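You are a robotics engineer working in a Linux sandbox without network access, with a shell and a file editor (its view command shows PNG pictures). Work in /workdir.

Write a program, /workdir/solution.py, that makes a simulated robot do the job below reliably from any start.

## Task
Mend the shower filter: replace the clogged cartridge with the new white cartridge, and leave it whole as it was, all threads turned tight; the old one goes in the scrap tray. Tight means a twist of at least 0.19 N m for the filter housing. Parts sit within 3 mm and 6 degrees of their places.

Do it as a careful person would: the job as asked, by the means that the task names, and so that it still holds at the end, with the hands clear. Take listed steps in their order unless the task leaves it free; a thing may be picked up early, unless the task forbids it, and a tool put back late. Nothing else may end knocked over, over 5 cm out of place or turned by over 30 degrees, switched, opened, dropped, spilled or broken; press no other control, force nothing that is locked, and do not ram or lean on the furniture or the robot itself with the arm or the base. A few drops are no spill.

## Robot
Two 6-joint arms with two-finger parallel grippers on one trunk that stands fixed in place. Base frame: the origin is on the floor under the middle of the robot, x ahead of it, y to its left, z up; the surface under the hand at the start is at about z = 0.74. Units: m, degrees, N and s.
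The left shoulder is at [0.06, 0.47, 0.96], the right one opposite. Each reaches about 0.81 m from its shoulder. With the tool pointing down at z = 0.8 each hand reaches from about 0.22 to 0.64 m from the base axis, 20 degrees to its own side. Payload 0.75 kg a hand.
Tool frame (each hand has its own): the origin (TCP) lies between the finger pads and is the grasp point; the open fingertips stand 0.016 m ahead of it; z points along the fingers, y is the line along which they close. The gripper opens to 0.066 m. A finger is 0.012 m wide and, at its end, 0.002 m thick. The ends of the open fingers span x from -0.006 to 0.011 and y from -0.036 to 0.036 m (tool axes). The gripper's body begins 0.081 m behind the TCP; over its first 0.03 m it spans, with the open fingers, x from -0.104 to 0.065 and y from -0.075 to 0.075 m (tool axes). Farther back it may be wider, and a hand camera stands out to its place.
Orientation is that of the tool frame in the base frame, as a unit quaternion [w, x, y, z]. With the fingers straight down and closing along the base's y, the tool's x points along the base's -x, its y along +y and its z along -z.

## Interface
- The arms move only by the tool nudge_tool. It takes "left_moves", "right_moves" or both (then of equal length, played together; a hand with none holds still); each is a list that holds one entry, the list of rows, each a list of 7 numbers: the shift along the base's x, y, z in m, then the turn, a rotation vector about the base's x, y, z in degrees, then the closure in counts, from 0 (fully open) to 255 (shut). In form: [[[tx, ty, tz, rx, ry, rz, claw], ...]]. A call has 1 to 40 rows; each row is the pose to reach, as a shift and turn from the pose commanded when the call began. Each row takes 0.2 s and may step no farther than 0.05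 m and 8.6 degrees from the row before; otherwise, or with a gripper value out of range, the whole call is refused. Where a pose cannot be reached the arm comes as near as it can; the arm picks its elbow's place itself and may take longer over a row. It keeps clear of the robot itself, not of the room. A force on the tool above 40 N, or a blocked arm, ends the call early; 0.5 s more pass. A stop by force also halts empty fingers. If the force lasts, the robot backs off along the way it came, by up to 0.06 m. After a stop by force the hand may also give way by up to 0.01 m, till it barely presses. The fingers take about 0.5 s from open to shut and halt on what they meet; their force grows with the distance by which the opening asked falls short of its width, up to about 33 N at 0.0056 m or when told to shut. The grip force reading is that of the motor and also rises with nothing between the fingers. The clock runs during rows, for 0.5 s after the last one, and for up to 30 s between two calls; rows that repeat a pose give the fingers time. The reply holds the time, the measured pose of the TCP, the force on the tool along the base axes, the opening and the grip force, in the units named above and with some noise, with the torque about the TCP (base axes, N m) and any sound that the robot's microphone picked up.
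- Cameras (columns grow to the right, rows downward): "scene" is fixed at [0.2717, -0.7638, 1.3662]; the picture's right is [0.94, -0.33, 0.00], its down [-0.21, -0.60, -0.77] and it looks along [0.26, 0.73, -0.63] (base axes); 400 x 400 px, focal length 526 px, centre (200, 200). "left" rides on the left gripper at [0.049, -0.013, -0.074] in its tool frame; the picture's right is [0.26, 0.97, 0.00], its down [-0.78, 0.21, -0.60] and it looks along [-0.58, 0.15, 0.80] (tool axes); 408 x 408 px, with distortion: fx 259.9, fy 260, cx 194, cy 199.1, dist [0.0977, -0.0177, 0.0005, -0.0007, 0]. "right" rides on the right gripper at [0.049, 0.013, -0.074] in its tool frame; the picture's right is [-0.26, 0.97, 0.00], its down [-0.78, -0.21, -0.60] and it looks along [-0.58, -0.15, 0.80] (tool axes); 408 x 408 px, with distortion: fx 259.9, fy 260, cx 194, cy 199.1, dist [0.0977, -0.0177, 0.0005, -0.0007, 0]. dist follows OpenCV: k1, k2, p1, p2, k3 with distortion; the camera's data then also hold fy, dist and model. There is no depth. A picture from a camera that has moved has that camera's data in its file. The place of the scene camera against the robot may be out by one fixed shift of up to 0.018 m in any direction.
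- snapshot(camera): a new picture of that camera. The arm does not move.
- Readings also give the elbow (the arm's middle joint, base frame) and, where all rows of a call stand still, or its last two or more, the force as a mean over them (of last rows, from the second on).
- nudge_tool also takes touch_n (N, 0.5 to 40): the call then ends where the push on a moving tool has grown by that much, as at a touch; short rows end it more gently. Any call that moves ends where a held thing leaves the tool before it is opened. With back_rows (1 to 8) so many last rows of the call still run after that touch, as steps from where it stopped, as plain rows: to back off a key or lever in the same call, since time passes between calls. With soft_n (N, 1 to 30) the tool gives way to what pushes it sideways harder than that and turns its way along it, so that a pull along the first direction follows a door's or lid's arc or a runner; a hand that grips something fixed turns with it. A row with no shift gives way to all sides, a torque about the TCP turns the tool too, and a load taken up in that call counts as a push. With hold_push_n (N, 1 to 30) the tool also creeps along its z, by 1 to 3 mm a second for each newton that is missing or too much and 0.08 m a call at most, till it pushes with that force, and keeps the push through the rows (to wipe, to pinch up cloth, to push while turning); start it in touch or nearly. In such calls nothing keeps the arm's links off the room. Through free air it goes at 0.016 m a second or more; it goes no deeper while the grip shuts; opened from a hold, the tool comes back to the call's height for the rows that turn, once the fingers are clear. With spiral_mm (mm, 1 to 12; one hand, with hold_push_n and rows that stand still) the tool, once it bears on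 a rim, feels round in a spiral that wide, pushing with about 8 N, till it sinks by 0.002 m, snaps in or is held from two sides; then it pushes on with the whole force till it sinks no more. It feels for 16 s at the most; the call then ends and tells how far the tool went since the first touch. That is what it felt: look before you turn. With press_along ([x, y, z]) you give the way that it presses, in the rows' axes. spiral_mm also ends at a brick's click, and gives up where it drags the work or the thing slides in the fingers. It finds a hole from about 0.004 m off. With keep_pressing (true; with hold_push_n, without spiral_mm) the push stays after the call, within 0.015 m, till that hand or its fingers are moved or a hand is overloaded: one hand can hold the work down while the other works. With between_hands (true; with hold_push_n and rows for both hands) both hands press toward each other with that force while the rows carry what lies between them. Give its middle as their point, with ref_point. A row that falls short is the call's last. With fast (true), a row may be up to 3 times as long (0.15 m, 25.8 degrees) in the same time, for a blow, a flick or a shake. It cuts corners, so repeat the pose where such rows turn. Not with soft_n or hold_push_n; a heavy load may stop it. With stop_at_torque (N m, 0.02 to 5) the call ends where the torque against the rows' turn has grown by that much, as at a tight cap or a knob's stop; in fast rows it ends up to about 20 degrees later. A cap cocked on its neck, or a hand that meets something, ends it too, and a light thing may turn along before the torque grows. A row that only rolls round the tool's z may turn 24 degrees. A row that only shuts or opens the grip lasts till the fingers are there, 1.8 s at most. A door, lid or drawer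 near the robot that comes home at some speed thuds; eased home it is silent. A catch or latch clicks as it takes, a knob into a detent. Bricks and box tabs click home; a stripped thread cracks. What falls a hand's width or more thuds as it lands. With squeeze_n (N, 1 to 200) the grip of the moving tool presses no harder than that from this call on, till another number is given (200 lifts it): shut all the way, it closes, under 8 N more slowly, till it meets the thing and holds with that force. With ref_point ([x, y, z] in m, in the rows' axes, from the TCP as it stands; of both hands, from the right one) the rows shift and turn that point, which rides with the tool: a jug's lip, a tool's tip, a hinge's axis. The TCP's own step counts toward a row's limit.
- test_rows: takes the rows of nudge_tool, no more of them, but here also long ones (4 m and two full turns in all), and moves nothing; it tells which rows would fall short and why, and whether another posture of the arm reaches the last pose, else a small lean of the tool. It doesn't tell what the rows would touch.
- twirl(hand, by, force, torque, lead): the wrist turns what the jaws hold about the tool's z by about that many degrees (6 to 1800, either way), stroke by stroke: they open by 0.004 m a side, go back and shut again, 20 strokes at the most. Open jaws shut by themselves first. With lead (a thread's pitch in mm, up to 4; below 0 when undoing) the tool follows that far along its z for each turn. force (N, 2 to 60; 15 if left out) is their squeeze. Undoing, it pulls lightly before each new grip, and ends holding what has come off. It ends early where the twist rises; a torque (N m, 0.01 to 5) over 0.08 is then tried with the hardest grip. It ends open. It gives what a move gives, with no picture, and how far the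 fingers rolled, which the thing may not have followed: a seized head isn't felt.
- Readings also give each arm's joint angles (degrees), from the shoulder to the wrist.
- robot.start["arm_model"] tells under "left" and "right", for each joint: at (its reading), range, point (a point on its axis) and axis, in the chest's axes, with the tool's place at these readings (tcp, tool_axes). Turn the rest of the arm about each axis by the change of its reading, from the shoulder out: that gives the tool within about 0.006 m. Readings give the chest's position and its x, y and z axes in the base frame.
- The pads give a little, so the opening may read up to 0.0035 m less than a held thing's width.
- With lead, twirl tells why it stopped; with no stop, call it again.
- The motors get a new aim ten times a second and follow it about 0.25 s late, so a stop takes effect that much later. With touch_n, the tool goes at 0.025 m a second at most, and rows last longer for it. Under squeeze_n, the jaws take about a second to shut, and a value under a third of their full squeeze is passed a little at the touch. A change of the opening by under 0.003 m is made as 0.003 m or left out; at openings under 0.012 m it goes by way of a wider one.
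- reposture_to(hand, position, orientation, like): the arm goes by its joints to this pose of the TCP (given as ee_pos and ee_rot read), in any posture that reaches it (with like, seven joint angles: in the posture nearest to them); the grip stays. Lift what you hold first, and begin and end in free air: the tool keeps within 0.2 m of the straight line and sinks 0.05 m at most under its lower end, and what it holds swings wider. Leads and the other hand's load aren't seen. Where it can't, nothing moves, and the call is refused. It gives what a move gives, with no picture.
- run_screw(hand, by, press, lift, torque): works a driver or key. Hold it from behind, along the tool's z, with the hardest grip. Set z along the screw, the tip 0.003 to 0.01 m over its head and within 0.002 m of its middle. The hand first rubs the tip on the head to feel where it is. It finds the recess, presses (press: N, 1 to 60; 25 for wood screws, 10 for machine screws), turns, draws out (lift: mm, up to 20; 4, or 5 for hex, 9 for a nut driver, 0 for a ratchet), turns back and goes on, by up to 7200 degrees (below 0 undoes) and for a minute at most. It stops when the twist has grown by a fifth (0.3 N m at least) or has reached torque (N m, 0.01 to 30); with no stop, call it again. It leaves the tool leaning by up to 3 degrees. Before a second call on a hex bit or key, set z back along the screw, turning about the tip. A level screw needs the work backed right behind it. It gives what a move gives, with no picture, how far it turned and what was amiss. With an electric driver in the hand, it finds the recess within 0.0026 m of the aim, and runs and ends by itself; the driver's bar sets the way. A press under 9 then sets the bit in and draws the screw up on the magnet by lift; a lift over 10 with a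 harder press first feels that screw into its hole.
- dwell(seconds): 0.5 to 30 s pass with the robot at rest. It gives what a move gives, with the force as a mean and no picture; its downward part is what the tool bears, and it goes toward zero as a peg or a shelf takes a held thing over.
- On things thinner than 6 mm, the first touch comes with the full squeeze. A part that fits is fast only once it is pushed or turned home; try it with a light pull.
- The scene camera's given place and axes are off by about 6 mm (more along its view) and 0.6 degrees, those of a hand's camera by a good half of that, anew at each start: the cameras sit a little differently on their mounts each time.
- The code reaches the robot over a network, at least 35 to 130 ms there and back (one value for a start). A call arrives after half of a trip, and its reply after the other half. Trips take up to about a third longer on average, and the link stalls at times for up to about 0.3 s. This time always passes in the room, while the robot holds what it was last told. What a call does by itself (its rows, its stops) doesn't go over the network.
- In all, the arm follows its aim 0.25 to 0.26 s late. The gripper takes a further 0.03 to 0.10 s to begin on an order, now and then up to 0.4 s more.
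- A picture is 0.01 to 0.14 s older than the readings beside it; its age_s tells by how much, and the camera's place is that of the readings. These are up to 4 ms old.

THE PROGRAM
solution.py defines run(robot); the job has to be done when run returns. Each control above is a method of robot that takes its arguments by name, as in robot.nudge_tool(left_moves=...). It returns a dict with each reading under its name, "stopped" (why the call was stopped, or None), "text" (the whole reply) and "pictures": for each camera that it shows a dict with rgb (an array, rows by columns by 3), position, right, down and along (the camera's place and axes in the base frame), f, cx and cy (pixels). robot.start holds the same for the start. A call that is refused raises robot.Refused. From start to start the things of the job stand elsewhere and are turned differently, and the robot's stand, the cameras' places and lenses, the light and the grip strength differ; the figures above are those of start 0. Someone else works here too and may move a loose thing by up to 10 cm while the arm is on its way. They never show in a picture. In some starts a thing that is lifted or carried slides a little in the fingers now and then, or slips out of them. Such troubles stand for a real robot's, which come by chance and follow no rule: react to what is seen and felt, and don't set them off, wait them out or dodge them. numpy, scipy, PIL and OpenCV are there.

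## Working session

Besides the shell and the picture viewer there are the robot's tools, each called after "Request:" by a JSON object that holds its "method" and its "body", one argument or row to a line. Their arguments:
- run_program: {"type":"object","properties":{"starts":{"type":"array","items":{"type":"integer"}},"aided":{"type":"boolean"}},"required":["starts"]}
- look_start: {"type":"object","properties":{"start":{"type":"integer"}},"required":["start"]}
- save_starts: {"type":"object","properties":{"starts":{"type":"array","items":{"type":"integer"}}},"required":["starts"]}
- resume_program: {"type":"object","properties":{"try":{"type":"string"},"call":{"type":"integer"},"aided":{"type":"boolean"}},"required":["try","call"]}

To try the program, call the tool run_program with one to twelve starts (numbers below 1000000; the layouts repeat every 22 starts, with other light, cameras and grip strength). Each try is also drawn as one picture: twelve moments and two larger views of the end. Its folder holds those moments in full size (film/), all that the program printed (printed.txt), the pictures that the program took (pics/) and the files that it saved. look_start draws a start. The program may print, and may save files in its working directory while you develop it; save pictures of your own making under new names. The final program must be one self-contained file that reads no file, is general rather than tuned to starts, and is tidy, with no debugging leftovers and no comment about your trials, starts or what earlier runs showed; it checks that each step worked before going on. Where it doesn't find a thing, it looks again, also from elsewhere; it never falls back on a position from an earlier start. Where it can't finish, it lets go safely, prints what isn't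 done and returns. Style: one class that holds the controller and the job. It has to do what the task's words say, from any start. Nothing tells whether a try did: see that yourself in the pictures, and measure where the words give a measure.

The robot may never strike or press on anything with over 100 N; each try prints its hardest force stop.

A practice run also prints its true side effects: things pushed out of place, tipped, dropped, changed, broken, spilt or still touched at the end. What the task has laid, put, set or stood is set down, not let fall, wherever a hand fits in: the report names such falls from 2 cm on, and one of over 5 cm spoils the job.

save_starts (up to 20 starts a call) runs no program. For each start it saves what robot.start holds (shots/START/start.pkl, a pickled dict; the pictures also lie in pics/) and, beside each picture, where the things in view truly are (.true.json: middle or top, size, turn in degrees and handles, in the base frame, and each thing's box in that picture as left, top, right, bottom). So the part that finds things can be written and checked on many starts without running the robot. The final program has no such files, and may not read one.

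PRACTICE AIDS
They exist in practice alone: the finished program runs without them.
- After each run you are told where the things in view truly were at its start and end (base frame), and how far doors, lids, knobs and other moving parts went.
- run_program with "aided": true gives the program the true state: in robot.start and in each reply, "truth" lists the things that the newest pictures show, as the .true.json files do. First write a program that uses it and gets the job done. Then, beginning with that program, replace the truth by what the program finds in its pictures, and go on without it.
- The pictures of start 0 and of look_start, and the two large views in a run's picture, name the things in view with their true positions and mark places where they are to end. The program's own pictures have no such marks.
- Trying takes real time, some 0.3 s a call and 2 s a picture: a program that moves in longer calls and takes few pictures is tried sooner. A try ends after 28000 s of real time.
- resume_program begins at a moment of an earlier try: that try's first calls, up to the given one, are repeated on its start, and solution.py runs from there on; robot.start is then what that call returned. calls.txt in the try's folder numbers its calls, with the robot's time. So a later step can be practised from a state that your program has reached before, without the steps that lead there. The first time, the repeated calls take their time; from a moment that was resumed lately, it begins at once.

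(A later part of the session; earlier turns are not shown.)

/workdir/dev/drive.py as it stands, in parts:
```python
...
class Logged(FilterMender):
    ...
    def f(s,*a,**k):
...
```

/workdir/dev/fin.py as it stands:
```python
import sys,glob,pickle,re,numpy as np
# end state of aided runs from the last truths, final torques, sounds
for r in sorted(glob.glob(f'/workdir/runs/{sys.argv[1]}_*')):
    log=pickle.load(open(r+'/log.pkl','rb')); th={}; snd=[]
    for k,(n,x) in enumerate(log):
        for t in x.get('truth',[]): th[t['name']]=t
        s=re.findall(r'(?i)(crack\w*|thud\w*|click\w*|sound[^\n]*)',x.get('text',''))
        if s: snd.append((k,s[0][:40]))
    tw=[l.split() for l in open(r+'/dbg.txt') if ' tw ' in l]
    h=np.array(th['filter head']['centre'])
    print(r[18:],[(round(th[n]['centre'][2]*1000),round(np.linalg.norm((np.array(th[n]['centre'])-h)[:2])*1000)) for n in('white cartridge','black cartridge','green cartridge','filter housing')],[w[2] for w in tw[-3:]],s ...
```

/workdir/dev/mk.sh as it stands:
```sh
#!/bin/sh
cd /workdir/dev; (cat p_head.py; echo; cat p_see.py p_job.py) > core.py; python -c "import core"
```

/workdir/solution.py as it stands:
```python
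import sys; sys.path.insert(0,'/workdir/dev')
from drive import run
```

```bash
cd /workdir/dev; sed -n 1,290p p_job.py
```

```text
    # Keeping track

    def seat(self, name):
        """Where a part's top is when it sits on the filter."""
        below = len([other for other in self.mounted if other != name])
        height = CLOSED_HEIGHT if name == "housing" else SEAT_HEIGHT + (below + 1) * CARTRIDGE.height
        return self.tops["rod"] + UP * (height - SHAPES["rod"].height)

    def note(self, name, top):
        """Records where a part's top is; what is on the filter goes with it."""
        together = ["rod", *self.mounted]
        if name in together:
            for other in set(together) & set(self.tops):
                self.tops[other] = at_height(top, self.tops[other][2])
        self.tops[name] = top

    def lookouts(self, hand, place):
        """Ever wider sets of views: from round a place, then of the whole table."""
        place = at_height(place * max(1.0, 0.36 / apart(place, self.chest)), self.table + 0.24)
        bearing, views = self.bearing(hand, place), []
        for roll in (-100, -35, 35, 100):
            self.travel(hand, place + turn(UP * (bearing + roll) * DEG) @ [-0.05, 0, 0], bearing + roll)
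            views.append(self.look(hand))
        yield views
        for shift in SWEEP_SHIFTS:
            yield self.sweep(hand, shift)

    def search(self, hand, name, near):
        """Finds a part that is not where it was, on the filter or on the table; one that has fallen is stood up."""
        seat, standing = self.seat(name), at_height(near, self.table + SHAPES[name].height)
        for views in self.lookouts(hand, near):
            if name == "rod":
                head = self.spot_marks("brass", views, near, 0.15)
                if head is not None:
                    return self.note(name, at_height(head[0], near[2]))
                continue
            top = self.spot(name, views, [seat, standing], 0.35)
            if top is not None:
                seated = top[2] > (seat[2] + standing[2]) / 2
                self.mounted = [other for other in self.mounted if other != name] + [name] * int(seated)
                return self.note(name, top)
            lying = self.spot_marks(name, views, near, 0.35, 0.3) if name in MARKS else None
            if lying is not None and self.stand_up(hand, name, lying[0]):
                return None
        raise RuntimeError(f"the {name} part can't be found")

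    def sight(self, hand, name, views, leeway=np.inf):
        """Measures a part; it is a setback if it is not there, or has moved by more than the leeway."""
        known = self.tops[name]
        places, half = (known, 0.012) if name == "rod" else (known + np.outer([0, -0.007, 0.007], UP), 0.035)
        spots = [self.spot(name, [view], places, half) for view in views]
        spots = [top for top in spots if top is not None]
        if 2 * len(spots) <= len(views):
            self.search(hand, name, known)
            raise InterruptedError(f"the {name} part was not where it had been")
        seen = np.mean(spots, axis=0)
        self.note(name, at_height(seen, known[2]) if name == "rod" else seen)
        if apart(seen, known) > leeway:
            raise InterruptedError(f"the {name} part has moved by {apart(seen, known):.3f} m")
        return self.tops[name]

    def viewpoint(self, name, yaw=0.0, pitch=0):
        """The place from which the fingers point at a part's top, clear of the rod."""
        top, rod = self.tops[name], self.tops["rod"]
        height = max(0.05, rod[2] + 0.036 - top[2] if apart(top, rod) < 0.03 else 0)
        along = attitude(yaw, (0, -pitch))[:, 2]
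        return top + height * along / along[2]

    def inspect(self, hand, name, yaw, pitch=0, leeway=np.inf):
        """Measures a part from its viewpoint."""
        self.travel(hand, self.viewpoint(name, yaw, pitch), yaw, pitch)
        return self.sight(hand, name, [self.look(hand)], leeway)

    def gauge(self, name, side):
        """Measures a top on the filter from three sides; the wrist ends rolled to one side (1 or -1)."""
        views = []
        for roll in (-side * ROLL, 0, side * ROLL):
            self.travel("right", self.viewpoint(name), self.bearing("right", self.tops[name]) + roll)
            views.append(self.look("right"))
        return self.sight("right", name, views)

    def sight_head(self, place):
        """The head's heading, seen from a place over it; None if it is not standing where it was measured."""
        rod = self.tops["rod"]
        bearing = self.bearing("right", rod)
        for change in (0, 30, -30, 60, -60, 90):
            self.travel("right", place, bearing + wrap(self.heading + 90 + change - bearing, 180))
            head = self.spot_marks("brass", [self.look("right")], rod, 0.012)
            if head is not None and apart(head[0], rod) < 0.006:
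                return head[1]
        return None

    def offset_in_hand(self, hand):
        """Where the held part's top is from the TCP, allowing for a slide in the fingers."""
        view = self.look(hand)
        tcp = self.pose(hand)[0]
        depths = SHAPES[self.held].depth - np.arange(-0.004, 0.021, 0.004)
        top = self.spot(self.held, [view], tcp + np.outer(depths, UP), 0.005)
        if top is None:
            raise InterruptedError(f"the {self.held} part sits askew in the fingers")
        return top - tcp

    # Handling

    def travel(self, hand, goal, yaw, pitch=0):
        """Rises over all that stands on the way, crosses, and comes down to the goal."""
        start = self.aim[hand][:3]
        path = np.linspace(start, goal, 20)
        hanging = SHAPES[self.held].height - SHAPES[self.held].depth if self.held else 0.006
        clear = max([0.0] + [top[2] + hanging + CLEARANCE for name, top in self.tops.items()
                             if name != self.held and apart(path, top).min() < 0.14])
        if start[2] < clear - 0.002:
            high = at_height(start, clear)
            self.move(hand, high, lean=self.lean_for(hand, high, self.aim[hand][3], -self.aim[hand][5]), speed=0.05)
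        high = at_height(goal, max(goal[2], clear))
        self.move(hand, high, yaw, self.lean_for(hand, high, yaw, pitch))
        if goal[2] < clear - 0.002:
            self.move(hand, goal, lean=self.lean_for(hand, goal, yaw, pitch), speed=0.08)

    def retire(self, hand):
        self.travel(hand, np.array(REST[hand]), 0)
        self.home(hand)

    def holding(self, hand, name):
        return abs(self.reading[hand + "_grip_width"] - SHAPES[name].width) < 0.004

    def close_on(self, hand, name, tcp):
        """Comes down round a part from just above it and grips it."""
        self.move(hand, at_height(tcp, self.aim[hand][2]))
        self.settle(hand, 0.001, 0.004)
        if self.lower(hand, tcp[2], 0.027):
            raise InterruptedError(f"the fingers did not get round the {name} part")
        self.settle(hand)
        self.grip(hand, SHUT)
        if not self.holding(hand, name):
            raise InterruptedError(f"the {name} part is not in the grip")
        self.held = name
        self.relax(hand)

    def take(self, hand, name, yaw, pitch=0):
        """Grips a standing part from above."""
        top = self.inspect(hand, name, yaw, pitch)
        self.move(hand, self.viewpoint(name, yaw, pitch))
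        self.move(hand, top + 0.025 * UP, lean=(0, -pitch), speed=0.08)
        top = self.sight(hand, name, [self.look(hand)], 0.004)
        self.pitch = pitch
        self.close_on(hand, name, top - UP * SHAPES[name].depth)

    def release(self, hand):
        """Lets go without strain and rises straight up, clear of the part."""
        depth = SHAPES[self.held].depth if self.held else SHAPES["housing"].depth
        self.reaim(hand)
        self.relax(hand)
        self.grip(hand, OPEN)
        self.held = None
        self.move(hand, self.aim[hand][:3] + UP * (depth + 0.04), speed=0.06)

    def lift(self, hand):
        """Lifts the held part off the table, or off the rod."""
        name = self.held
        base = self.tops["rod"][2] if name in self.mounted else self.table
        height = max(base + SHAPES[name].height - SHAPES[name].depth, self.aim[hand][2]) + CLEARANCE
        self.move(hand, at_height(self.aim[hand], height), speed=0.03)
        self.mounted = [other for other in self.mounted if other != name]
        self.settle(hand, 0.005, 0.004)

    def touch_down(self, hand, top):
        """Lowers the held part until it stands, lets go, and sees that it is there."""
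        name = self.held
        self.settle(hand, 0.002, 0.004)
        height = top[2] - SHAPES[name].depth
        if not self.lower(hand, height - 0.03) or abs(self.pose(hand)[0][2] - height) > 0.024:
            raise InterruptedError(f"the {name} part did not come to stand")
        self.note(name, at_height(self.pose(hand)[0], top[2]))
        self.release(hand)
        self.sight(hand, name, [self.look(hand)], 0.02)

    def set_down(self, hand, top):
        """Stands the held part at a place."""
        name = self.held
        yaw = self.stance(hand, name, top, self.pitch, self.aim[hand][3])
        if yaw is None:
            raise InterruptedError(f"the {hand} hand can't bring the {name} part there")
        self.travel(hand, top + UP * (0.025 - SHAPES[name].depth), yaw, self.pitch)
        self.touch_down(hand, top)

    def pick_up(self, hand, name, *goals):
        """Takes a part in a way in which the hand also gets it to the goals."""
        pitch = self.least_pitch(hand, name, self.tops[name], *goals)
        if pitch is None:
            self.make_room(name)
            raise InterruptedError(f"the {name} part was boxed in")
        self.take(hand, name, self.stance(hand, name, self.tops[name], pitch), pitch)
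        self.lift(hand)

    def repark(self, name):
        """Moves a part to where the upright right hand gets at it."""
        self.pick_up("right", name)
        self.set_down("right", self.parking(name, pitches=(self.pitch, 0)))

    def make_room(self, name):
        """Moves the nearest loose neighbour away from a part."""
        gaps = {other: apart(top, self.tops[name]) - SHAPES[other].height / 2 for other, top in self.tops.items()
                if other not in (name, "rod", *self.mounted) and self.least_pitch("right", other, top) is not None}
        if min(gaps.values(), default=1.0) > 0.08:
            raise RuntimeError(f"the {name} part is out of reach")
        self.retire("left")
        self.repark(min(gaps, key=gaps.get))

    def approach(self, hand, goal, yaw, pitch):
        """Travels upright to high over a goal, and only then leans and comes down."""
        self.travel(hand, at_height(goal, self.table + 0.19), yaw)
        self.travel(hand, goal, yaw, pitch)

    def pick_up_lying(self, hand, name, tcp, yaw, pitch):
        self.approach(hand, tcp + 0.053 * UP, yaw, pitch)
        self.pitch = 0
        self.close_on(hand, name, tcp)
        self.lift(hand)

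    def lay_better(self, hand, name, middle, heading):
        """Lays a fallen part where the hand has the reach and the room to stand it up; gives that place."""
        grips = {way: self.cross_grip(hand, name, middle, heading, *way)
                 for way in product(np.array([0, -0.2, 0.2]) * SHAPES[name].height, (0, 180), (0, 30, -30))}
        way = max(grips, key=lambda way: grips[way][0])

        def cost(places):
            return apart(places, middle) + 9 * np.maximum(apart(places, self.shoulder[hand]) - 0.48, 0)

        def laying(top):
            place = at_height(top, middle[2])
            for across in self.bearing(hand, top) + np.array([90, -90, 70, -70, 110, -110, 130, -130]):
                room, *grip = self.cross_grip(hand, name, place, across, *way)
                if room > 0 and all(self.righting_grip(hand, name, place, across + error) for error in (-9, 9)):
                    return grip
            return None

        goal = self.free_place(name, cost, laying)
        if goal is None or grips[way][0] < -0.01:
            raise RuntimeError(f"the {name} part has fallen where it can't be stood up")
        self.pick_up_lying(hand, name, *grips[way][1:])
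        tcp, yaw, pitch = laying(goal)
        self.approach(hand, tcp + 0.025 * UP, yaw, pitch)
        self.settle(hand, 0.002, 0.004)
        self.lower(hand, tcp[2] - 0.02)
        self.note(name, goal)
        self.release(hand)
        return goal

    def stand_up(self, hand, name, place):
        """Rights a part that seems to lie on its side at a place; tells whether it lay there."""
        for _ in range(3):
            lying = self.spot_marks(name, next(self.lookouts(hand, place)), place, 0.06, 0.3)
            if lying is None:
                return False
            self.mounted = [other for other in self.mounted if other != name]
            grip = self.righting_grip(hand, name, *lying)
            if grip is None:
                place = self.lay_better(hand, name, *lying)
                continue
            self.pick_up_lying(hand, name, *grip)
            self.move(hand, lean=(0, 90 - RIGHTING))
            self.touch_down(hand, at_height(self.aim[hand], self.table + SHAPES[name].height))
            self.approach(hand, at_height(self.aim[hand], self.table + 0.19), self.aim[hand][3], 0)
            return True
        raise RuntimeError(f"the {name} part can't be stood up")

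    def slide_on(self, name):
        """Slides the held part down over the rod and lets go; where it sits up, tries a little to each side."""
        seat = self.seat(name) + UP * (THREAD_TRAVEL if name == "housing" else 0.0)
        height = self.tops["rod"][2] + SHAPES[name].height + (0.0 if name == "housing" else 0.005)
        offset = self.offset_in_hand("right")
        for hop in [0 * UP, *(turn(UP * angle * DEG) @ [0.002, 0, 0] for angle in range(0, 720, 144))]:
            self.move("right", at_height(self.aim["right"], height - offset[2]), speed=0.05)
            self.move("right", at_height(seat + hop, height) - offset, speed=0.05)
            self.settle("right")
            self.lower("right", seat[2] - offset[2] - 0.02)
            if abs(self.pose("right")[0][2] + offset[2] - seat[2]) >= 0.005:
                offset = self.offset_in_hand("right")
            short = self.pose("right")[0][2] + offset[2] - seat[2]
            if short < 0.005:
                break
            height = seat[2] + short + 0.006
        if abs(short) >= 0.005:
            raise InterruptedError(f"the {name} part stopped {short:.3f} m from its seat")
        self.mounted.append(name)
        self.tops[name], self.unscrewed = seat, THREAD_ANGLE
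        self.release("right")
        self.inspect("right", name, self.aim["right"][3], leeway=0.01)
```

```bash
cd /workdir/dev; sed -n 291,560p p_job.py
```

```text
    def thread_on(self, name):
        """Takes a part from the table and puts it on the filter."""
        if self.least_pitch("right", name, self.tops[name]):
            self.repark(name)
        self.gauge(self.mounted[-1] if self.mounted else "rod", 1)
        self.pick_up("right", name)
        if self.sight_head(self.tops["rod"] + UP * (SHAPES[name].height - SHAPES[name].depth + CLEARANCE)) is None:
            raise InterruptedError("the filter is not where it was measured")
        self.slide_on(name)

    def screw(self, way):
        """One stroke of the held housing, undoing (1) or tightening (-1); tells whether it turns no farther."""
        end = self.bearing("right", self.aim["right"]) + way * ROLL
        force = min(PRESS, 0.7 * self.reading["right_gripper_force"])
        self.press("right", force)
        lowest = self.pose("right")[0][2] - 0.008
        torques = [0.0]
        while way * (end - self.aim["right"][3]) > 1 and self.pose("right")[0][2] > lowest:
            step = 35.0 if way > 0 else 4.0 if torques[-1] > 0.14 else 35.0 if self.unscrewed > 140 else 12.0
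            angle = way * min(step, abs(end - self.aim["right"][3]))
            self.move("right", yaw=self.aim["right"][3] + angle, free=False)
            self.unscrewed += angle
            torques.append(-way * self.twisting("right"))
            lacking = np.clip(force - self.reading["right_contact_force"][2], -6, 6)
            self.push = min(self.push + lacking / 3, force + 12)
            stalled = len(torques) > 8 and TIGHT_ENOUGH < max(torques[-4:]) < max(torques[-8:-4]) + 0.03
            breaking_away = way > 0 and self.unscrewed < THREAD_ANGLE / 3
            if (torques[-1] > TIGHT or stalled) and not breaking_away:
                return True
        return False

    def shift_filter(self, goal, twist=0.0):
        """Lifts the closed filter a little and stands it at a place, turned by some degrees."""
        top = self.tops["housing"]
        goal = at_height(goal, top[2])
        pitch = self.least_pitch("right", "filter", top, goal)
        if pitch is None:
            raise RuntimeError("the right hand can't reach the filter")
        farther = max(top, goal, key=lambda place: apart(place, self.shoulder["right"]))
        yaw = self.stance("right", "filter", farther, pitch)
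        self.take("right", "housing", yaw - twist / 2, pitch)
        self.move("right", self.aim["right"][:3] + 0.025 * UP, speed=0.03)
        self.settle("right", 0.005, 0.003)
        self.move("right", at_height(goal, self.aim["right"][2]), yaw + twist / 2, speed=0.06)
        self.touch_down("right", goal)

    def free_hands(self):
        """Sets down what is still held and opens the hands; notes what has dropped out of them."""
        for hand in HANDS:
            name = self.held if self.claw[hand] == SHUT else None
            if name and not self.holding(hand, name):
                self.dropped = hand, name, self.pose(hand)[0]
                self.release(hand)
            elif name and name in self.mounted:
                self.lower(hand, self.seat(name)[2] - SHAPES[name].depth - 0.01)
                self.release(hand)
            elif name:
                self.set_down(hand, self.parking(name, hand, [self.pitch]))
            elif self.claw[hand] == SHUT or self.aim[hand][2] < self.table + 0.14:
                self.release(hand)

    def recover(self):
        """Makes good a setback."""
        self.free_hands()
        if self.dropped:
            self.search(*self.dropped)
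            self.dropped = None

    # The job

    def calibrated_views(self, hand):
        """Sweeps the table with a hand until its calibration succeeds; gives the views and the tracked points."""
        views = []
        for shift in SWEEP_SHIFTS:
            views += self.sweep(hand, shift)
            points = self.calibrate(hand, views)
            if points is not None:
                self.reaim(hand)
                pixels = np.concatenate([view["soft"][::4, ::4].reshape(-1, 3) for view in views])
                bright = pixels.mean(axis=1) > 0.6 * np.percentile(pixels.mean(axis=1), 90)
                self.table_colour[hand] = np.median(pixels[bright], axis=0)
                return views, points
        raise RuntimeError(f"the {hand} arm can't be calibrated")

    def find_tray(self):
        for shift in SWEEP_SHIFTS:
            if self.tray is None:
                self.spot_tray(self.sweep("left", shift))
        if self.tray is None:
            raise RuntimeError("the scrap tray can't be found")

    def survey(self):
        for hand in HANDS:
            self.home(hand)
        self.spot_tray(self.calibrated_views("left")[0])
        self.retire("left")
        views, points = self.calibrated_views("right")
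        self.note_leaflet(points)
        for shift in (*SWEEP_SHIFTS, None):
            housing = self.spot("housing", views, at_height(WORK_AREA, TABLE + CLOSED_HEIGHT), 0.35)
            white = self.spot("white", views, at_height(WORK_AREA, TABLE + CARTRIDGE.height), 0.35)
            head = None if housing is None else self.spot_marks("brass", views, housing, 0.004, 0.03)
            if head is not None and white is not None:
                break
            if shift is None:
                raise RuntimeError("the filter or the new cartridge can't be found")
            views = self.sweep("right", shift)
        self.table = (housing[2] - CLOSED_HEIGHT + white[2] - CARTRIDGE.height) / 2
        self.tops = {"housing": housing, "white": white, "rod": housing + UP * (SHAPES["rod"].height - CLOSED_HEIGHT)}
        self.origin, self.heading = housing, head[1]
        self.map_table(views)

    def draw_near(self):
        """Brings the filter to where the upright hand can lift the housing off."""
        if self.least_pitch("right", "housing", self.tops["housing"]) != 0:
            goal = self.workplace()
            if goal is None:
                raise RuntimeError("there is no room to work on the filter")
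            self.shift_filter(goal)

    def lift_off(self):
        """Lifts the undone housing off and parks it; puts it down again if the head has come along."""
        self.reaim("right")
        self.relax("right")
        self.note("housing", at_height(self.aim["right"], self.tops["housing"][2]))
        self.lift("right")
        if self.sight_head(self.aim["right"][:3]) is None:
            self.slide_on("housing")
        else:
            self.set_down("right", self.parking("housing"))

    def open_filter(self):
        for _ in range(12):
            if "housing" not in self.mounted:
                return
            self.draw_near()
            top = self.gauge("housing", -1)
            if self.closed is None:
                self.closed = top[2]
                self.tops["rod"][2] = top[2] + SHAPES["rod"].height - CLOSED_HEIGHT
            self.take("right", "housing", self.bearing("right", top) - ROLL)
            risen = top[2] - self.closed > THREAD_TRAVEL / 2
            jammed = (self.unscrewed < FREE_ANGLE or not risen) and self.screw(1)
            if risen and (jammed or self.unscrewed >= FREE_ANGLE):
                self.lift_off()
            else:
                self.release("right")
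        raise RuntimeError("the housing does not come loose")

    def uncover(self):
        """Tells by its colour which cartridge is uppermost on the rod."""
        for _ in range(2):
            self.travel("right", self.viewpoint("rod"), self.bearing("right", self.tops["rod"]))
            views = [self.look("right")]
            for name in sorted({"green", "black", "clogged"} - set(self.tops)):
                top = self.spot(name, views, self.seat(name) - UP * CARTRIDGE.height, 0.02)
                if top is not None:
                    self.mounted[-1] = name
                    self.order.insert(0, name)
                    return self.note(name, top)
            self.search("right", "rod", self.tops["rod"])
        raise RuntimeError("the next cartridge can't be made out")

    def lay_aside(self, name):
        """The right hand parks a cartridge; the clogged one goes where the left hand gets it."""
        place = self.handover() if name == "clogged" else self.parking(name)
        if place is None:
            raise RuntimeError("there is no place that both hands reach")
        self.pick_up("right", name, place)
        self.set_down("right", place)

    def strip(self):
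        """Takes the cartridges off the rod, down to the clogged one."""
        while "clogged" in self.mounted or "clogged" not in self.tops:
            if self.mounted[-1] is None:
                self.uncover()
            self.lay_aside(self.mounted[-1])

    def scrap(self):
        """The left hand takes the clogged cartridge to the tray."""
        if self.least_pitch("left", "clogged", self.tops["clogged"]) is None:
            self.retire("left")
            self.lay_aside("clogged")
        self.retire("right")
        self.find_tray()
        self.pick_up("left", "clogged", self.tray)
        yaw = self.stance("left", "clogged", self.tray, self.pitch)
        self.travel("left", self.tray - 0.1 * attitude(yaw, (0, -self.pitch))[:, 2], yaw, self.pitch)
        self.check_tray(self.look("left"), self.pose("left")[0] - 0.01 * UP)
        self.set_down("left", at_height(self.tray, self.tops["clogged"][2] + TRAY_FLOOR))
        self.check_tray(self.look("left"), self.tops["clogged"] - 0.01 * UP)
        self.retire("left")
        del self.tops["clogged"]

    def refit(self):
        for name in ["white", *self.order[1:], "housing"]:
            if name not in self.mounted:
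                self.thread_on(name)

    def tighten(self):
        for _ in range(14):
            self.refit()
            top = self.gauge("housing", 1)
            self.take("right", "housing", self.bearing("right", top) + ROLL)
            tight = self.screw(-1)
            self.release("right")
            if tight:
                if self.unscrewed < THREAD_ANGLE / 3 or self.gauge("housing", 1)[2] - self.closed < 0.002:
                    return
                self.open_filter()
        raise RuntimeError("the housing does not get tight")

    def put_back(self):
        """Stands the filter as it stood."""
        self.inspect("right", "housing", self.bearing("right", self.tops["housing"]))
        heading = self.sight_head(self.viewpoint("housing"))
        if heading is None:
            raise InterruptedError("the filter's ports can't be made out")
        twist = wrap(self.heading - heading, 180)
        if abs(twist) > 12:
            self.shift_filter(self.tops["housing"], twist)
        if apart(self.tops["housing"], self.origin) > 0.02:
            self.shift_filter(self.origin)
        self.retire("right")

    def give_up(self):
        """Sets down what is still held, as well as can be, and takes the hands away."""
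        with suppress(InterruptedError, *self.fatal):
            self.free_hands()
        self.dropped = None
        for hand in HANDS:
            with suppress(InterruptedError, *self.fatal):
                if self.claw[hand] == SHUT:
                    self.lower(hand, self.table)
                    self.release(hand)
                self.retire(hand)

    def persist(self, step):
        """Carries out a step, anew after each setback."""
        for attempt in range(8):
            try:
                if attempt:
                    self.recover()
                return step()
            except InterruptedError as setback:
                print(f"Setback: {setback}")
        raise RuntimeError("too many setbacks")

    def mend(self):
        """The whole job. The filter is put together again even if the old cartridge can't be scrapped."""
        steps = {"looking over the table": self.survey, "taking the housing off": self.open_filter,
                 "taking the clogged cartridge out": self.strip, "scrapping the clogged cartridge": self.scrap,
                 "putting the filter together": self.refit, "tightening the housing": self.tighten,
                 "putting the filter back in its place": self.put_back}
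        for task, step in list(steps.items()):
            try:
                self.persist(step)
                del steps[task]
            except self.fatal as trouble:
                print(f"Gave up {task}: {trouble}.")
                self.give_up()
                if step != self.scrap:
                    break
        print(f"Not done: {', '.join(steps)}." if steps else "The filter is mended.")


def run(robot):
    FilterMender(robot).mend()
```

```bash
cd /workdir/dev; cat > final.sh <<'E'
#!/bin/sh
cd /workdir/dev; ./mk.sh; grep -v 'self\.score = ' core.py > ../solution.py; cd ..; python -c "import solution"; awk 'length>120' solution.py; grep -n 'score\b' solution.py | grep self; wc solution.py
E
chmod +x final.sh; cp ../solution.py wrapper.py; ./final.sh; python -m pyflakes ../solution.py 2>&1 | head; python - <<'E'
import ast,re
src=open('/workdir/solution.py').read()
t=ast.parse(src)
names=[]
for n in t.body:
    if isinstance(n,ast.Assign):
        for tg in n.targets:
            for x in ast.walk(tg):
                if isinstance(x,ast.Name): names.append(x.id)
    elif isinstance(n,(ast.Import,ast.ImportFrom)):
        names+= [a.asname or a.name for a in n.names]
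    elif isinstance(n,ast.FunctionDef): names.append(n.name)
    elif isinstance(n,ast.ClassDef):
        names+=[f.name for f in n.body if isinstance(f,ast.FunctionDef)]
for n in names:
    if len(re.findall(r'\b'+n+r'\b',src))<2: print('unused',n)
E
python fin.py 032 | tail -40
```

```text
 1407  8397 72679 solution.py
python3.13: No module named pyflakes
unused __init__
unused run
start83 [(794, 1), (819, 1), (844, 0), (821, 0)] ['0.42', '0.41', '0.64'] []
start84 [(794, 1), (819, 1), (844, 1), (821, 0)] ['0.45', '0.45', '0.72'] []
start85 [(794, 0), (819, 1), (844, 1), (821, 0)] ['0.41', '0.42', '0.55'] []
start86 [(794, 0), (819, 1), (844, 0), (821, 0)] ['0.43', '0.44', '0.58'] []
start87 [(794, 1), (819, 1), (844, 1), (821, 0)] ['0.33', '0.43', '0.46'] []
start88 [(794, 1), (819, 1), (844, 1), (821, 0)] ['0.32', '0.40', '0.47'] []
start89 [(794, 0), (819, 1), (844, 1), (821, 0)] ['0.41', '0.45', '0.52'] []
start90 [(794, 0), (819, 1), (844, 1), (821, 0)] ['0.41', '0.44', '0.47'] []
start91 [(794, 1), (819, 1), (844, 1), (821, 0)] ['0.32', '0.35', '0.51'] []
start92 [(794, 1), (819, 1), (844, 1), (821, 0)] ['0.43', '0.42', '0.80'] []
start93 [(794, 1), (819, 1), (844, 1), (821, 0)] ['0.38', '0.38', '0.59'] []
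start94 [(794, 1), (819, 1), (844, 1), (821, 0)] ['0.31', '0.40', '0.46'] []
```

Request:
{"method": "run_program", "body": {
  "starts": [205,206,207,208,209,210,211,212,213,214,215,216],
  "aided": false
}}

```text
start 205: the program ran to its end; ended at 1022 s after 782 calls; force stops 0; side effects: none; picture: runs/033_start205/film.png
truly, at the start (base frame, m): filter head middle [0.508, -0.284, 0.801], turned -95.0 degrees; white cartridge middle [0.415, -0.37, 0.752], turned -105.0 degrees; black cartridge middle [0.508, -0.284, 0.819], turned -95.0 degrees; green cartridge middle [0.508, -0.284, 0.844], turned -95.0 degrees; filter housing middle [0.508, -0.284, 0.821], turned -95.0 degrees; clogged cartridge middle [0.508, -0.284, 0.794], turned -95.0 degrees; scrap top [0.422, 0.06, 0.744], turned -58.0 degrees; scrap tray middle [0.422, 0.06, 0.751], turned -58.0 degrees
truly, at the end (base frame, m): filter head middle [0.494, -0.286, 0.801], turned -92.0 degrees; white cartridge middle [0.494, -0.286, 0.794], turned -12.0 degrees; black cartridge middle [0.494, -0.285, 0.819], turned 83.0 degrees; filter housing middle [0.494, -0.286, 0.821], turned -46.0 degrees; clogged cartridge middle [0.429, 0.058, 0.756], turned -78.0 degrees; scrap top [0.422, 0.06, 0.744], turned -58.0 degrees; scrap tray middle [0.422, 0.06, 0.751], turned -58.0 degrees
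The filter is mended.

start 206: the program ran to its end; ended at 1083 s after 814 calls; force stops 0; side effects: none; picture: runs/033_start206/film.png
truly, at the start (base frame, m): filter head middle [0.377, -0.223, 0.801], turned -47.0 degrees; white cartridge middle [0.355, -0.388, 0.752], turned -86.0 degrees; black cartridge middle [0.377, -0.223, 0.819], turned -47.0 degrees; green cartridge middle [0.377, -0.223, 0.844], turned -47.0 degrees; filter housing middle [0.377, -0.223, 0.821], turned -47.0 degrees; clogged cartridge middle [0.377, -0.223, 0.794], turned -47.0 degrees; scrap top [0.382, 0.056, 0.744], turned -87.0 degrees; scrap tray middle [0.382, 0.056, 0.751], turned -87.0 degrees; leaflet middle [0.611, -0.193, 0.873], turned -89.0 degrees
truly, at the end (base frame, m): filter head middle [0.372, -0.227, 0.801], turned -45.0 degrees; white cartridge middle [0.372, -0.227, 0.794], turned -48.0 degrees; black cartridge middle [0.372, -0.228, 0.819], turned -63.0 degrees; green cartridge middle [0.372, -0.227, 0.844], turned -174.0 degrees; filter housing middle [0.372, -0.227, 0.821], turned -85.0 degrees; clogged cartridge middle [0.382, 0.055, 0.756], turned -27.0 degrees; scrap top [0.382, 0.056, 0.744], turned -87.0 degrees; leaflet middle [0.611, -0.193, 0.873], turned -89.0 degrees; scrap tray middle [0.382, 0.056, 0.751], turned -87.0 degrees
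truly, parts that move: dehumidifier key slides from 0 (shut) to 3 (open) mm: -0 at the start, -0 to -0 on the way, -0 at the end
Setback: stopped in row 10 (right hand): the held thing left the tool; the commanded pose is now the measured one
The filter is mended.

start 207: the program ran to its end; ended at 1060 s after 814 calls; force stops 0; side effects: none; picture: runs/033_start207/film.png
truly, at the start (base frame, m): filter head middle [0.498, -0.203, 0.801], turned -110.0 degrees; white cartridge middle [0.417, -0.311, 0.752], turned -86.0 degrees; black cartridge middle [0.498, -0.203, 0.819], turned -110.0 degrees; green cartridge middle [0.498, -0.203, 0.844], turned -110.0 degrees; filter housing middle [0.498, -0.203, 0.821], turned -110.0 degrees; clogged cartridge middle [0.498, -0.203, 0.794], turned -110.0 degrees; scrap top [0.392, 0.138, 0.744], turned -105.0 degrees; scrap tray middle [0.392, 0.138, 0.751], turned -105.0 degrees; leaflet middle [0.691, -0.112, 0.873], turned -96.0 degrees
truly, at the end (base frame, m): filter head middle [0.489, -0.208, 0.801], turned -112.0 degrees; white cartridge middle [0.489, -0.208, 0.794], turned -23.0 degrees; black cartridge middle [0.489, -0.208, 0.819], turned -165.0 degrees; green cartridge middle [0.489, -0.208, 0.844], turned 45.0 degrees; filter housing middle [0.489, -0.208, 0.821], turned -111.0 degrees; clogged cartridge middle [0.393, 0.137, 0.756], turned -98.0 degrees; scrap top [0.392, 0.138, 0.744], turned -105.0 degrees; scrap tray middle [0.392, 0.138, 0.751], turned -105.0 degrees
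The filter is mended.

start 208: the program ran to its end; ended at 1188 s after 890 calls; force stops 0; side effects: none; picture: runs/033_start208/film.png
truly, at the start (base frame, m): filter head middle [0.542, -0.157, 0.801], turned -150.0 degrees; white cartridge middle [0.454, -0.357, 0.752], turned -78.0 degrees; black cartridge middle [0.542, -0.157, 0.819], turned -150.0 degrees; green cartridge middle [0.542, -0.157, 0.844], turned -150.0 degrees; filter housing middle [0.542, -0.157, 0.821], turned -150.0 degrees; clogged cartridge middle [0.542, -0.157, 0.794], turned -150.0 degrees; scrap top [0.374, 0.09, 0.744], turned -97.0 degrees; scrap tray middle [0.374, 0.09, 0.751], turned -97.0 degrees
truly, at the end (base frame, m): filter head middle [0.543, -0.156, 0.801], turned -150.0 degrees; white cartridge middle [0.543, -0.156, 0.794], turned 35.0 degrees; black cartridge middle [0.542, -0.156, 0.819], turned -59.0 degrees; green cartridge middle [0.543, -0.156, 0.844], turned -40.0 degrees; filter housing middle [0.543, -0.156, 0.821], turned -38.0 degrees; clogged cartridge middle [0.38, 0.081, 0.756], turned -145.0 degrees; scrap top [0.374, 0.09, 0.744], turned -97.0 degrees; scrap tray middle [0.374, 0.09, 0.751], turned -97.0 degrees
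The filter is mended.

start 209: the program ran to its end; ended at 1384 s after 1075 calls; force stops 0; side effects: none; picture: runs/033_start209/film.png
truly, at the start (base frame, m): filter head middle [0.521, -0.104, 0.801], turned -52.0 degrees; white cartridge middle [0.484, -0.285, 0.752], turned -100.0 degrees; black cartridge middle [0.521, -0.104, 0.819], turned -52.0 degrees; green cartridge middle [0.521, -0.104, 0.844], turned -52.0 degrees; filter housing middle [0.521, -0.104, 0.821], turned -52.0 degrees; clogged cartridge middle [0.521, -0.104, 0.794], turned -52.0 degrees; scrap top [0.536, 0.272, 0.744], turned -124.0 degrees; scrap tray middle [0.536, 0.272, 0.751], turned -124.0 degrees
truly, at the end (base frame, m): filter head middle [0.521, -0.104, 0.801], turned -50.0 degrees; white cartridge middle [0.521, -0.104, 0.794], turned -56.0 degrees; black cartridge middle [0.521, -0.105, 0.819], turned 172.0 degrees; green cartridge middle [0.521, -0.104, 0.844], turned 26.0 degrees; filter housing middle [0.521, -0.104, 0.821], turned -112.0 degrees; clogged cartridge middle [0.538, 0.268, 0.756], turned -85.0 degrees; scrap top [0.536, 0.272, 0.744], turned -124.0 degrees; scrap tray middle [0.536, 0.272, 0.751], turned -124.0 degrees
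Setback: stopped in row 13 (right hand): the held thing left the tool; the commanded pose is now the measured one
Setback: stopped in row 8 (right hand): the held thing left the tool; the commanded pose is now the measured one
Setback: the green part was not where it had been
The filter is mended.

start 210: the program ran to its end; ended at 1145 s after 882 calls; force stops 0; side effects: none; picture: runs/033_start210/film.png
truly, at the start (base frame, m): filter head middle [0.487, -0.096, 0.801], turned -134.0 degrees; white cartridge middle [0.467, -0.346, 0.752], turned -102.0 degrees; black cartridge middle [0.487, -0.096, 0.819], turned -134.0 degrees; green cartridge middle [0.487, -0.096, 0.844], turned -134.0 degrees; filter housing middle [0.487, -0.096, 0.821], turned -134.0 degrees; clogged cartridge middle [0.487, -0.096, 0.794], turned -134.0 degrees; scrap top [0.467, 0.209, 0.744], turned -81.0 degrees; scrap tray middle [0.467, 0.209, 0.751], turned -81.0 degrees
truly, at the end (base frame, m): filter head middle [0.485, -0.099, 0.801], turned -135.0 degrees; white cartridge middle [0.486, -0.099, 0.794], turned -155.0 degrees; black cartridge middle [0.485, -0.099, 0.819], turned 139.0 degrees; green cartridge middle [0.485, -0.099, 0.844], turned 139.0 degrees; filter housing middle [0.485, -0.099, 0.821], turned -175.0 degrees; clogged cartridge middle [0.467, 0.212, 0.756], turned 157.0 degrees; scrap top [0.467, 0.209, 0.744], turned -81.0 degrees; scrap tray middle [0.467, 0.209, 0.751], turned -81.0 degrees
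The filter is mended.

start 211: the program ran to its end; ended at 1023 s after 783 calls; force stops 0; side effects: none; picture: runs/033_start211/film.png
truly, at the start (base frame, m): filter head middle [0.415, -0.182, 0.801], turned -78.0 degrees; white cartridge middle [0.445, -0.412, 0.752], turned -119.0 degrees; black cartridge middle [0.415, -0.182, 0.819], turned -78.0 degrees; green cartridge middle [0.415, -0.182, 0.844], turned -78.0 degrees; filter housing middle [0.415, -0.182, 0.821], turned -78.0 degrees; clogged cartridge middle [0.415, -0.182, 0.794], turned -78.0 degrees; scrap top [0.384, 0.032, 0.744], turned -67.0 degrees; scrap tray middle [0.384, 0.032, 0.751], turned -67.0 degrees
truly, at the end (base frame, m): filter head middle [0.404, -0.189, 0.801], turned -77.0 degrees; white cartridge middle [0.404, -0.189, 0.794], turned -117.0 degrees; black cartridge middle [0.404, -0.189, 0.819], turned -81.0 degrees; green cartridge middle [0.404, -0.189, 0.844], turned 117.0 degrees; filter housing middle [0.404, -0.189, 0.821], turned 159.0 degrees; clogged cartridge middle [0.385, 0.033, 0.756], turned -72.0 degrees; scrap top [0.384, 0.032, 0.744], turned -67.0 degrees; scrap tray middle [0.384, 0.032, 0.751], turned -67.0 degrees
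The filter is mended.

start 212: the program ran to its end; ended at 1140 s after 868 calls; force stops 0; side effects: none; picture: runs/033_start212/film.png
truly, at the start (base frame, m): filter head middle [0.481, -0.097, 0.801], turned -55.0 degrees; white cartridge middle [0.478, -0.368, 0.752], turned -109.0 degrees; black cartridge middle [0.48, -0.097, 0.819], turned -55.0 degrees; green cartridge middle [0.48, -0.097, 0.844], turned -55.0 degrees; filter housing middle [0.481, -0.097, 0.821], turned -55.0 degrees; clogged cartridge middle [0.48, -0.097, 0.794], turned -55.0 degrees; scrap top [0.41, 0.099, 0.744], turned -109.0 degrees; scrap tray middle [0.41, 0.099, 0.751], turned -109.0 degrees; leaflet middle [0.719, -0.175, 0.873], turned -102.0 degrees
truly, at the end (base frame, m): filter head middle [0.48, -0.097, 0.801], turned -54.0 degrees; white cartridge middle [0.479, -0.097, 0.794], turned -129.0 degrees; black cartridge middle [0.48, -0.096, 0.819], turned 62.0 degrees; green cartridge middle [0.48, -0.097, 0.844], turned -40.0 degrees; filter housing middle [0.48, -0.097, 0.821], turned -118.0 degrees; clogged cartridge middle [0.409, 0.101, 0.756], turned -41.0 degrees; scrap top [0.41, 0.099, 0.744], turned -109.0 degrees; scrap tray middle [0.41, 0.099, 0.751], turned -109.0 degrees
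The filter is mended.

start 213: the program ran to its end; ended at 1080 s after 843 calls; force stops 0; side effects: none; picture: runs/033_start213/film.png
truly, at the start (base frame, m): filter head middle [0.542, -0.193, 0.801], turned -59.0 degrees; white cartridge middle [0.494, -0.317, 0.752], turned -82.0 degrees; black cartridge middle [0.542, -0.193, 0.819], turned -59.0 degrees; green cartridge middle [0.542, -0.193, 0.844], turned -59.0 degrees; filter housing middle [0.542, -0.193, 0.821], turned -59.0 degrees; clogged cartridge middle [0.542, -0.193, 0.794], turned -59.0 degrees; scrap top [0.405, 0.108, 0.744], turned -62.0 degrees; scrap tray middle [0.405, 0.108, 0.751], turned -62.0 degrees; leaflet middle [0.742, -0.093, 0.873], turned -86.0 degrees
truly, at the end (base frame, m): filter head middle [0.542, -0.193, 0.801], turned -65.0 degrees; white cartridge middle [0.542, -0.193, 0.794], turned -58.0 degrees; black cartridge middle [0.542, -0.194, 0.819], turned -40.0 degrees; green cartridge middle [0.542, -0.193, 0.844], turned -53.0 degrees; filter housing middle [0.542, -0.193, 0.821], turned -91.0 degrees; clogged cartridge middle [0.408, 0.105, 0.756], turned -62.0 degrees; scrap top [0.405, 0.108, 0.744], turned -62.0 degrees; scrap tray middle [0.405, 0.108, 0.751], turned -62.0 degrees
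The filter is mended.

start 214: the program ran to its end; ended at 1060 s after 790 calls; force stops 0; side effects: none; picture: runs/033_start214/film.png
truly, at the start (base frame, m): filter head middle [0.455, -0.182, 0.801], turned -66.0 degrees; white cartridge middle [0.463, -0.426, 0.752], turned -72.0 degrees; black cartridge middle [0.455, -0.182, 0.819], turned -66.0 degrees; green cartridge middle [0.455, -0.182, 0.844], turned -66.0 degrees; filter housing middle [0.455, -0.182, 0.821], turned -66.0 degrees; clogged cartridge middle [0.455, -0.182, 0.794], turned -66.0 degrees; scrap top [0.534, 0.123, 0.744], turned -106.0 degrees; scrap tray middle [0.534, 0.123, 0.751], turned -106.0 degrees
truly, at the end (base frame, m): filter head middle [0.449, -0.184, 0.801], turned -65.0 degrees; white cartridge middle [0.449, -0.184, 0.794], turned -75.0 degrees; black cartridge middle [0.45, -0.184, 0.819], turned -66.0 degrees; green cartridge middle [0.45, -0.184, 0.844], turned -57.0 degrees; filter housing middle [0.449, -0.184, 0.821], turned -151.0 degrees; clogged cartridge middle [0.539, 0.121, 0.756], turned -39.0 degrees; scrap top [0.534, 0.123, 0.744], turned -106.0 degrees; scrap tray middle [0.534, 0.123, 0.751], turned -106.0 degrees
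The filter is mended.

start 215: the program ran to its end; ended at 1229 s after 927 calls; force stops 0; side effects: none; picture: runs/033_start215/film.png
truly, at the start (base frame, m): filter head middle [0.42, -0.141, 0.801], turned -119.0 degrees; white cartridge middle [0.435, -0.428, 0.752], turned -73.0 degrees; black cartridge middle [0.42, -0.141, 0.819], turned -119.0 degrees; green cartridge middle [0.42, -0.141, 0.844], turned -119.0 degrees; filter housing middle [0.42, -0.141, 0.821], turned -119.0 degrees; clogged cartridge middle [0.42, -0.141, 0.794], turned -119.0 degrees; scrap top [0.391, 0.115, 0.744], turned -99.0 degrees; scrap tray middle [0.391, 0.115, 0.751], turned -99.0 degrees; leaflet middle [0.709, -0.203, 0.873], turned -90.0 degrees
truly, at the end (base frame, m): filter head middle [0.409, -0.149, 0.801], turned -116.0 degrees; white cartridge middle [0.409, -0.148, 0.794], turned -112.0 degrees; black cartridge middle [0.41, -0.148, 0.819], turned 39.0 degrees; green cartridge middle [0.41, -0.148, 0.844], turned 178.0 degrees; filter housing middle [0.409, -0.149, 0.821], turned -149.0 degrees; clogged cartridge middle [0.394, 0.111, 0.756], turned -103.0 degrees; scrap top [0.391, 0.115, 0.744], turned -99.0 degrees; scrap tray middle [0.391, 0.115, 0.751], turned -99.0 degrees
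Setback: stopped in row 8 (right hand): the held thing left the tool; the commanded pose is now the measured one
Setback: stopped in row 8 (right hand): the held thing left the tool; the commanded pose is now the measured one
The filter is mended.

start 216: the program ran to its end; ended at 1111 s after 816 calls; force stops 0; side effects: none; picture: runs/033_start216/film.png
truly, at the start (base frame, m): filter head middle [0.455, -0.124, 0.801], turned -133.0 degrees; white cartridge middle [0.453, -0.281, 0.752], turned -114.0 degrees; black cartridge middle [0.455, -0.124, 0.819], turned -133.0 degrees; green cartridge middle [0.455, -0.124, 0.844], turned -133.0 degrees; filter housing middle [0.455, -0.124, 0.821], turned -133.0 degrees; clogged cartridge middle [0.455, -0.124, 0.794], turned -133.0 degrees; scrap top [0.513, 0.172, 0.744], turned -104.0 degrees; scrap tray middle [0.513, 0.172, 0.751], turned -104.0 degrees
truly, at the end (base frame, m): filter head middle [0.446, -0.13, 0.801], turned -134.0 degrees; white cartridge middle [0.446, -0.13, 0.794], turned 176.0 degrees; black cartridge middle [0.447, -0.13, 0.819], turned -168.0 degrees; green cartridge middle [0.447, -0.13, 0.844], turned -28.0 degrees; filter housing middle [0.446, -0.13, 0.821], turned 161.0 degrees; clogged cartridge middle [0.515, 0.169, 0.756], turned -95.0 degrees; scrap top [0.513, 0.172, 0.744], turned -104.0 degrees; scrap tray middle [0.513, 0.172, 0.751], turned -104.0 degrees
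The filter is mended.
```

View /workdir/runs/033_start205/film.png

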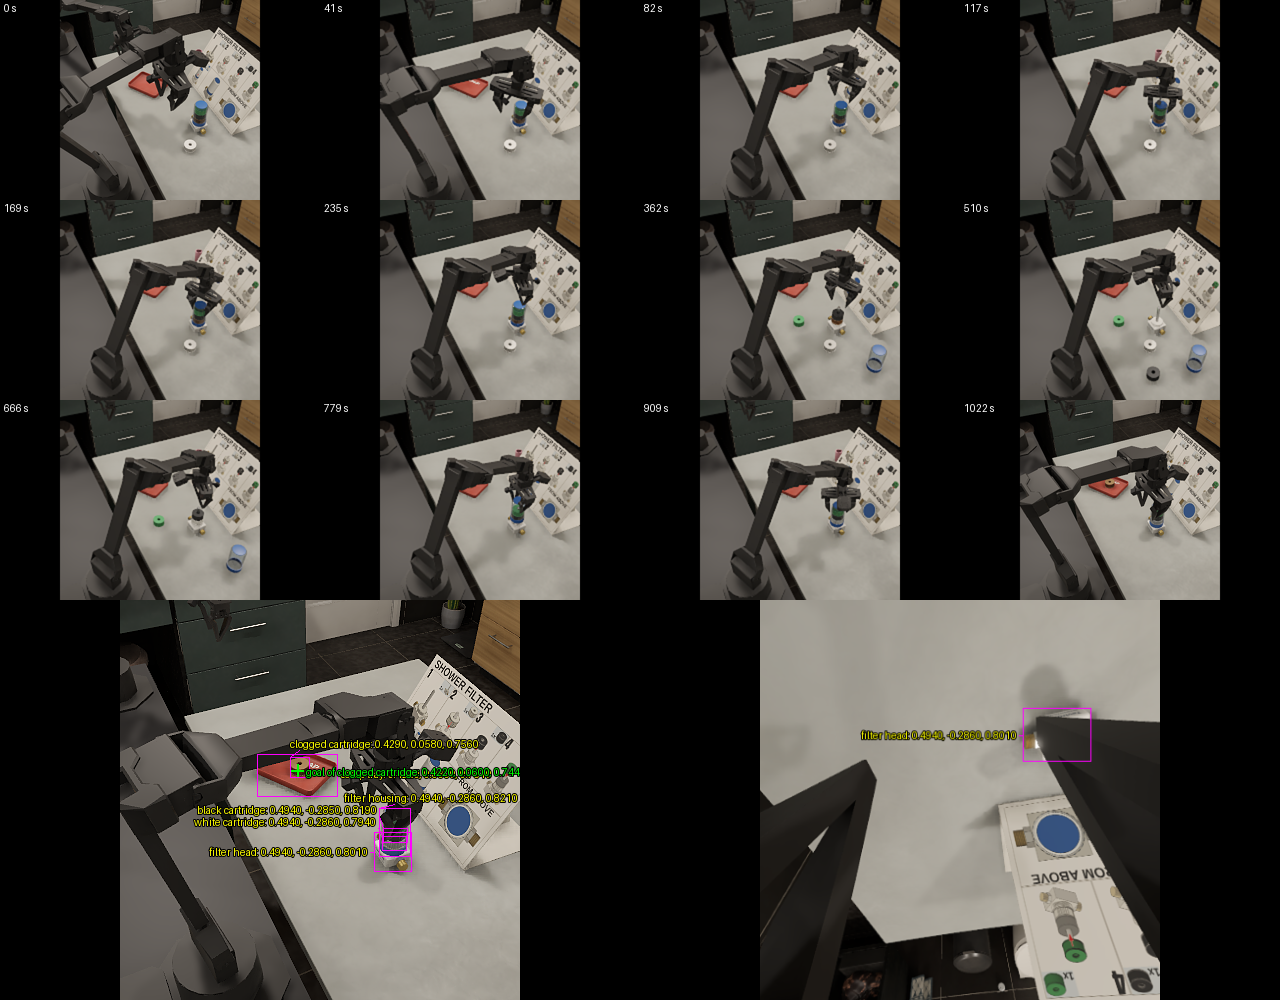

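```bash
cd /workdir; ls runs/033_start205 runs/033_start205/film; ls runs/033_start205/pics | tail -5; tail -5 runs/033_start205/calls.txt | cut -c1-300
```

```text
runs/033_start205:
calls.txt
film
film.png
pics
printed.txt
solution.py

runs/033_start205/film:
00_0s.png
01_41s.png
02_82s.png
03_117s.png
04_169s.png
05_235s.png
06_362s.png
07_510s.png
08_666s.png
09_779s.png
10_909s.png
11_1022s.png
805_right.png
834_right.json
834_right.png
837_right.json
837_right.png
778 1017.9 s nudge_tool
779 1018.8 s nudge_tool
780 1018.8 s snapshot
781 1021.4 s nudge_tool
782 1022.2 s reposture_to
```

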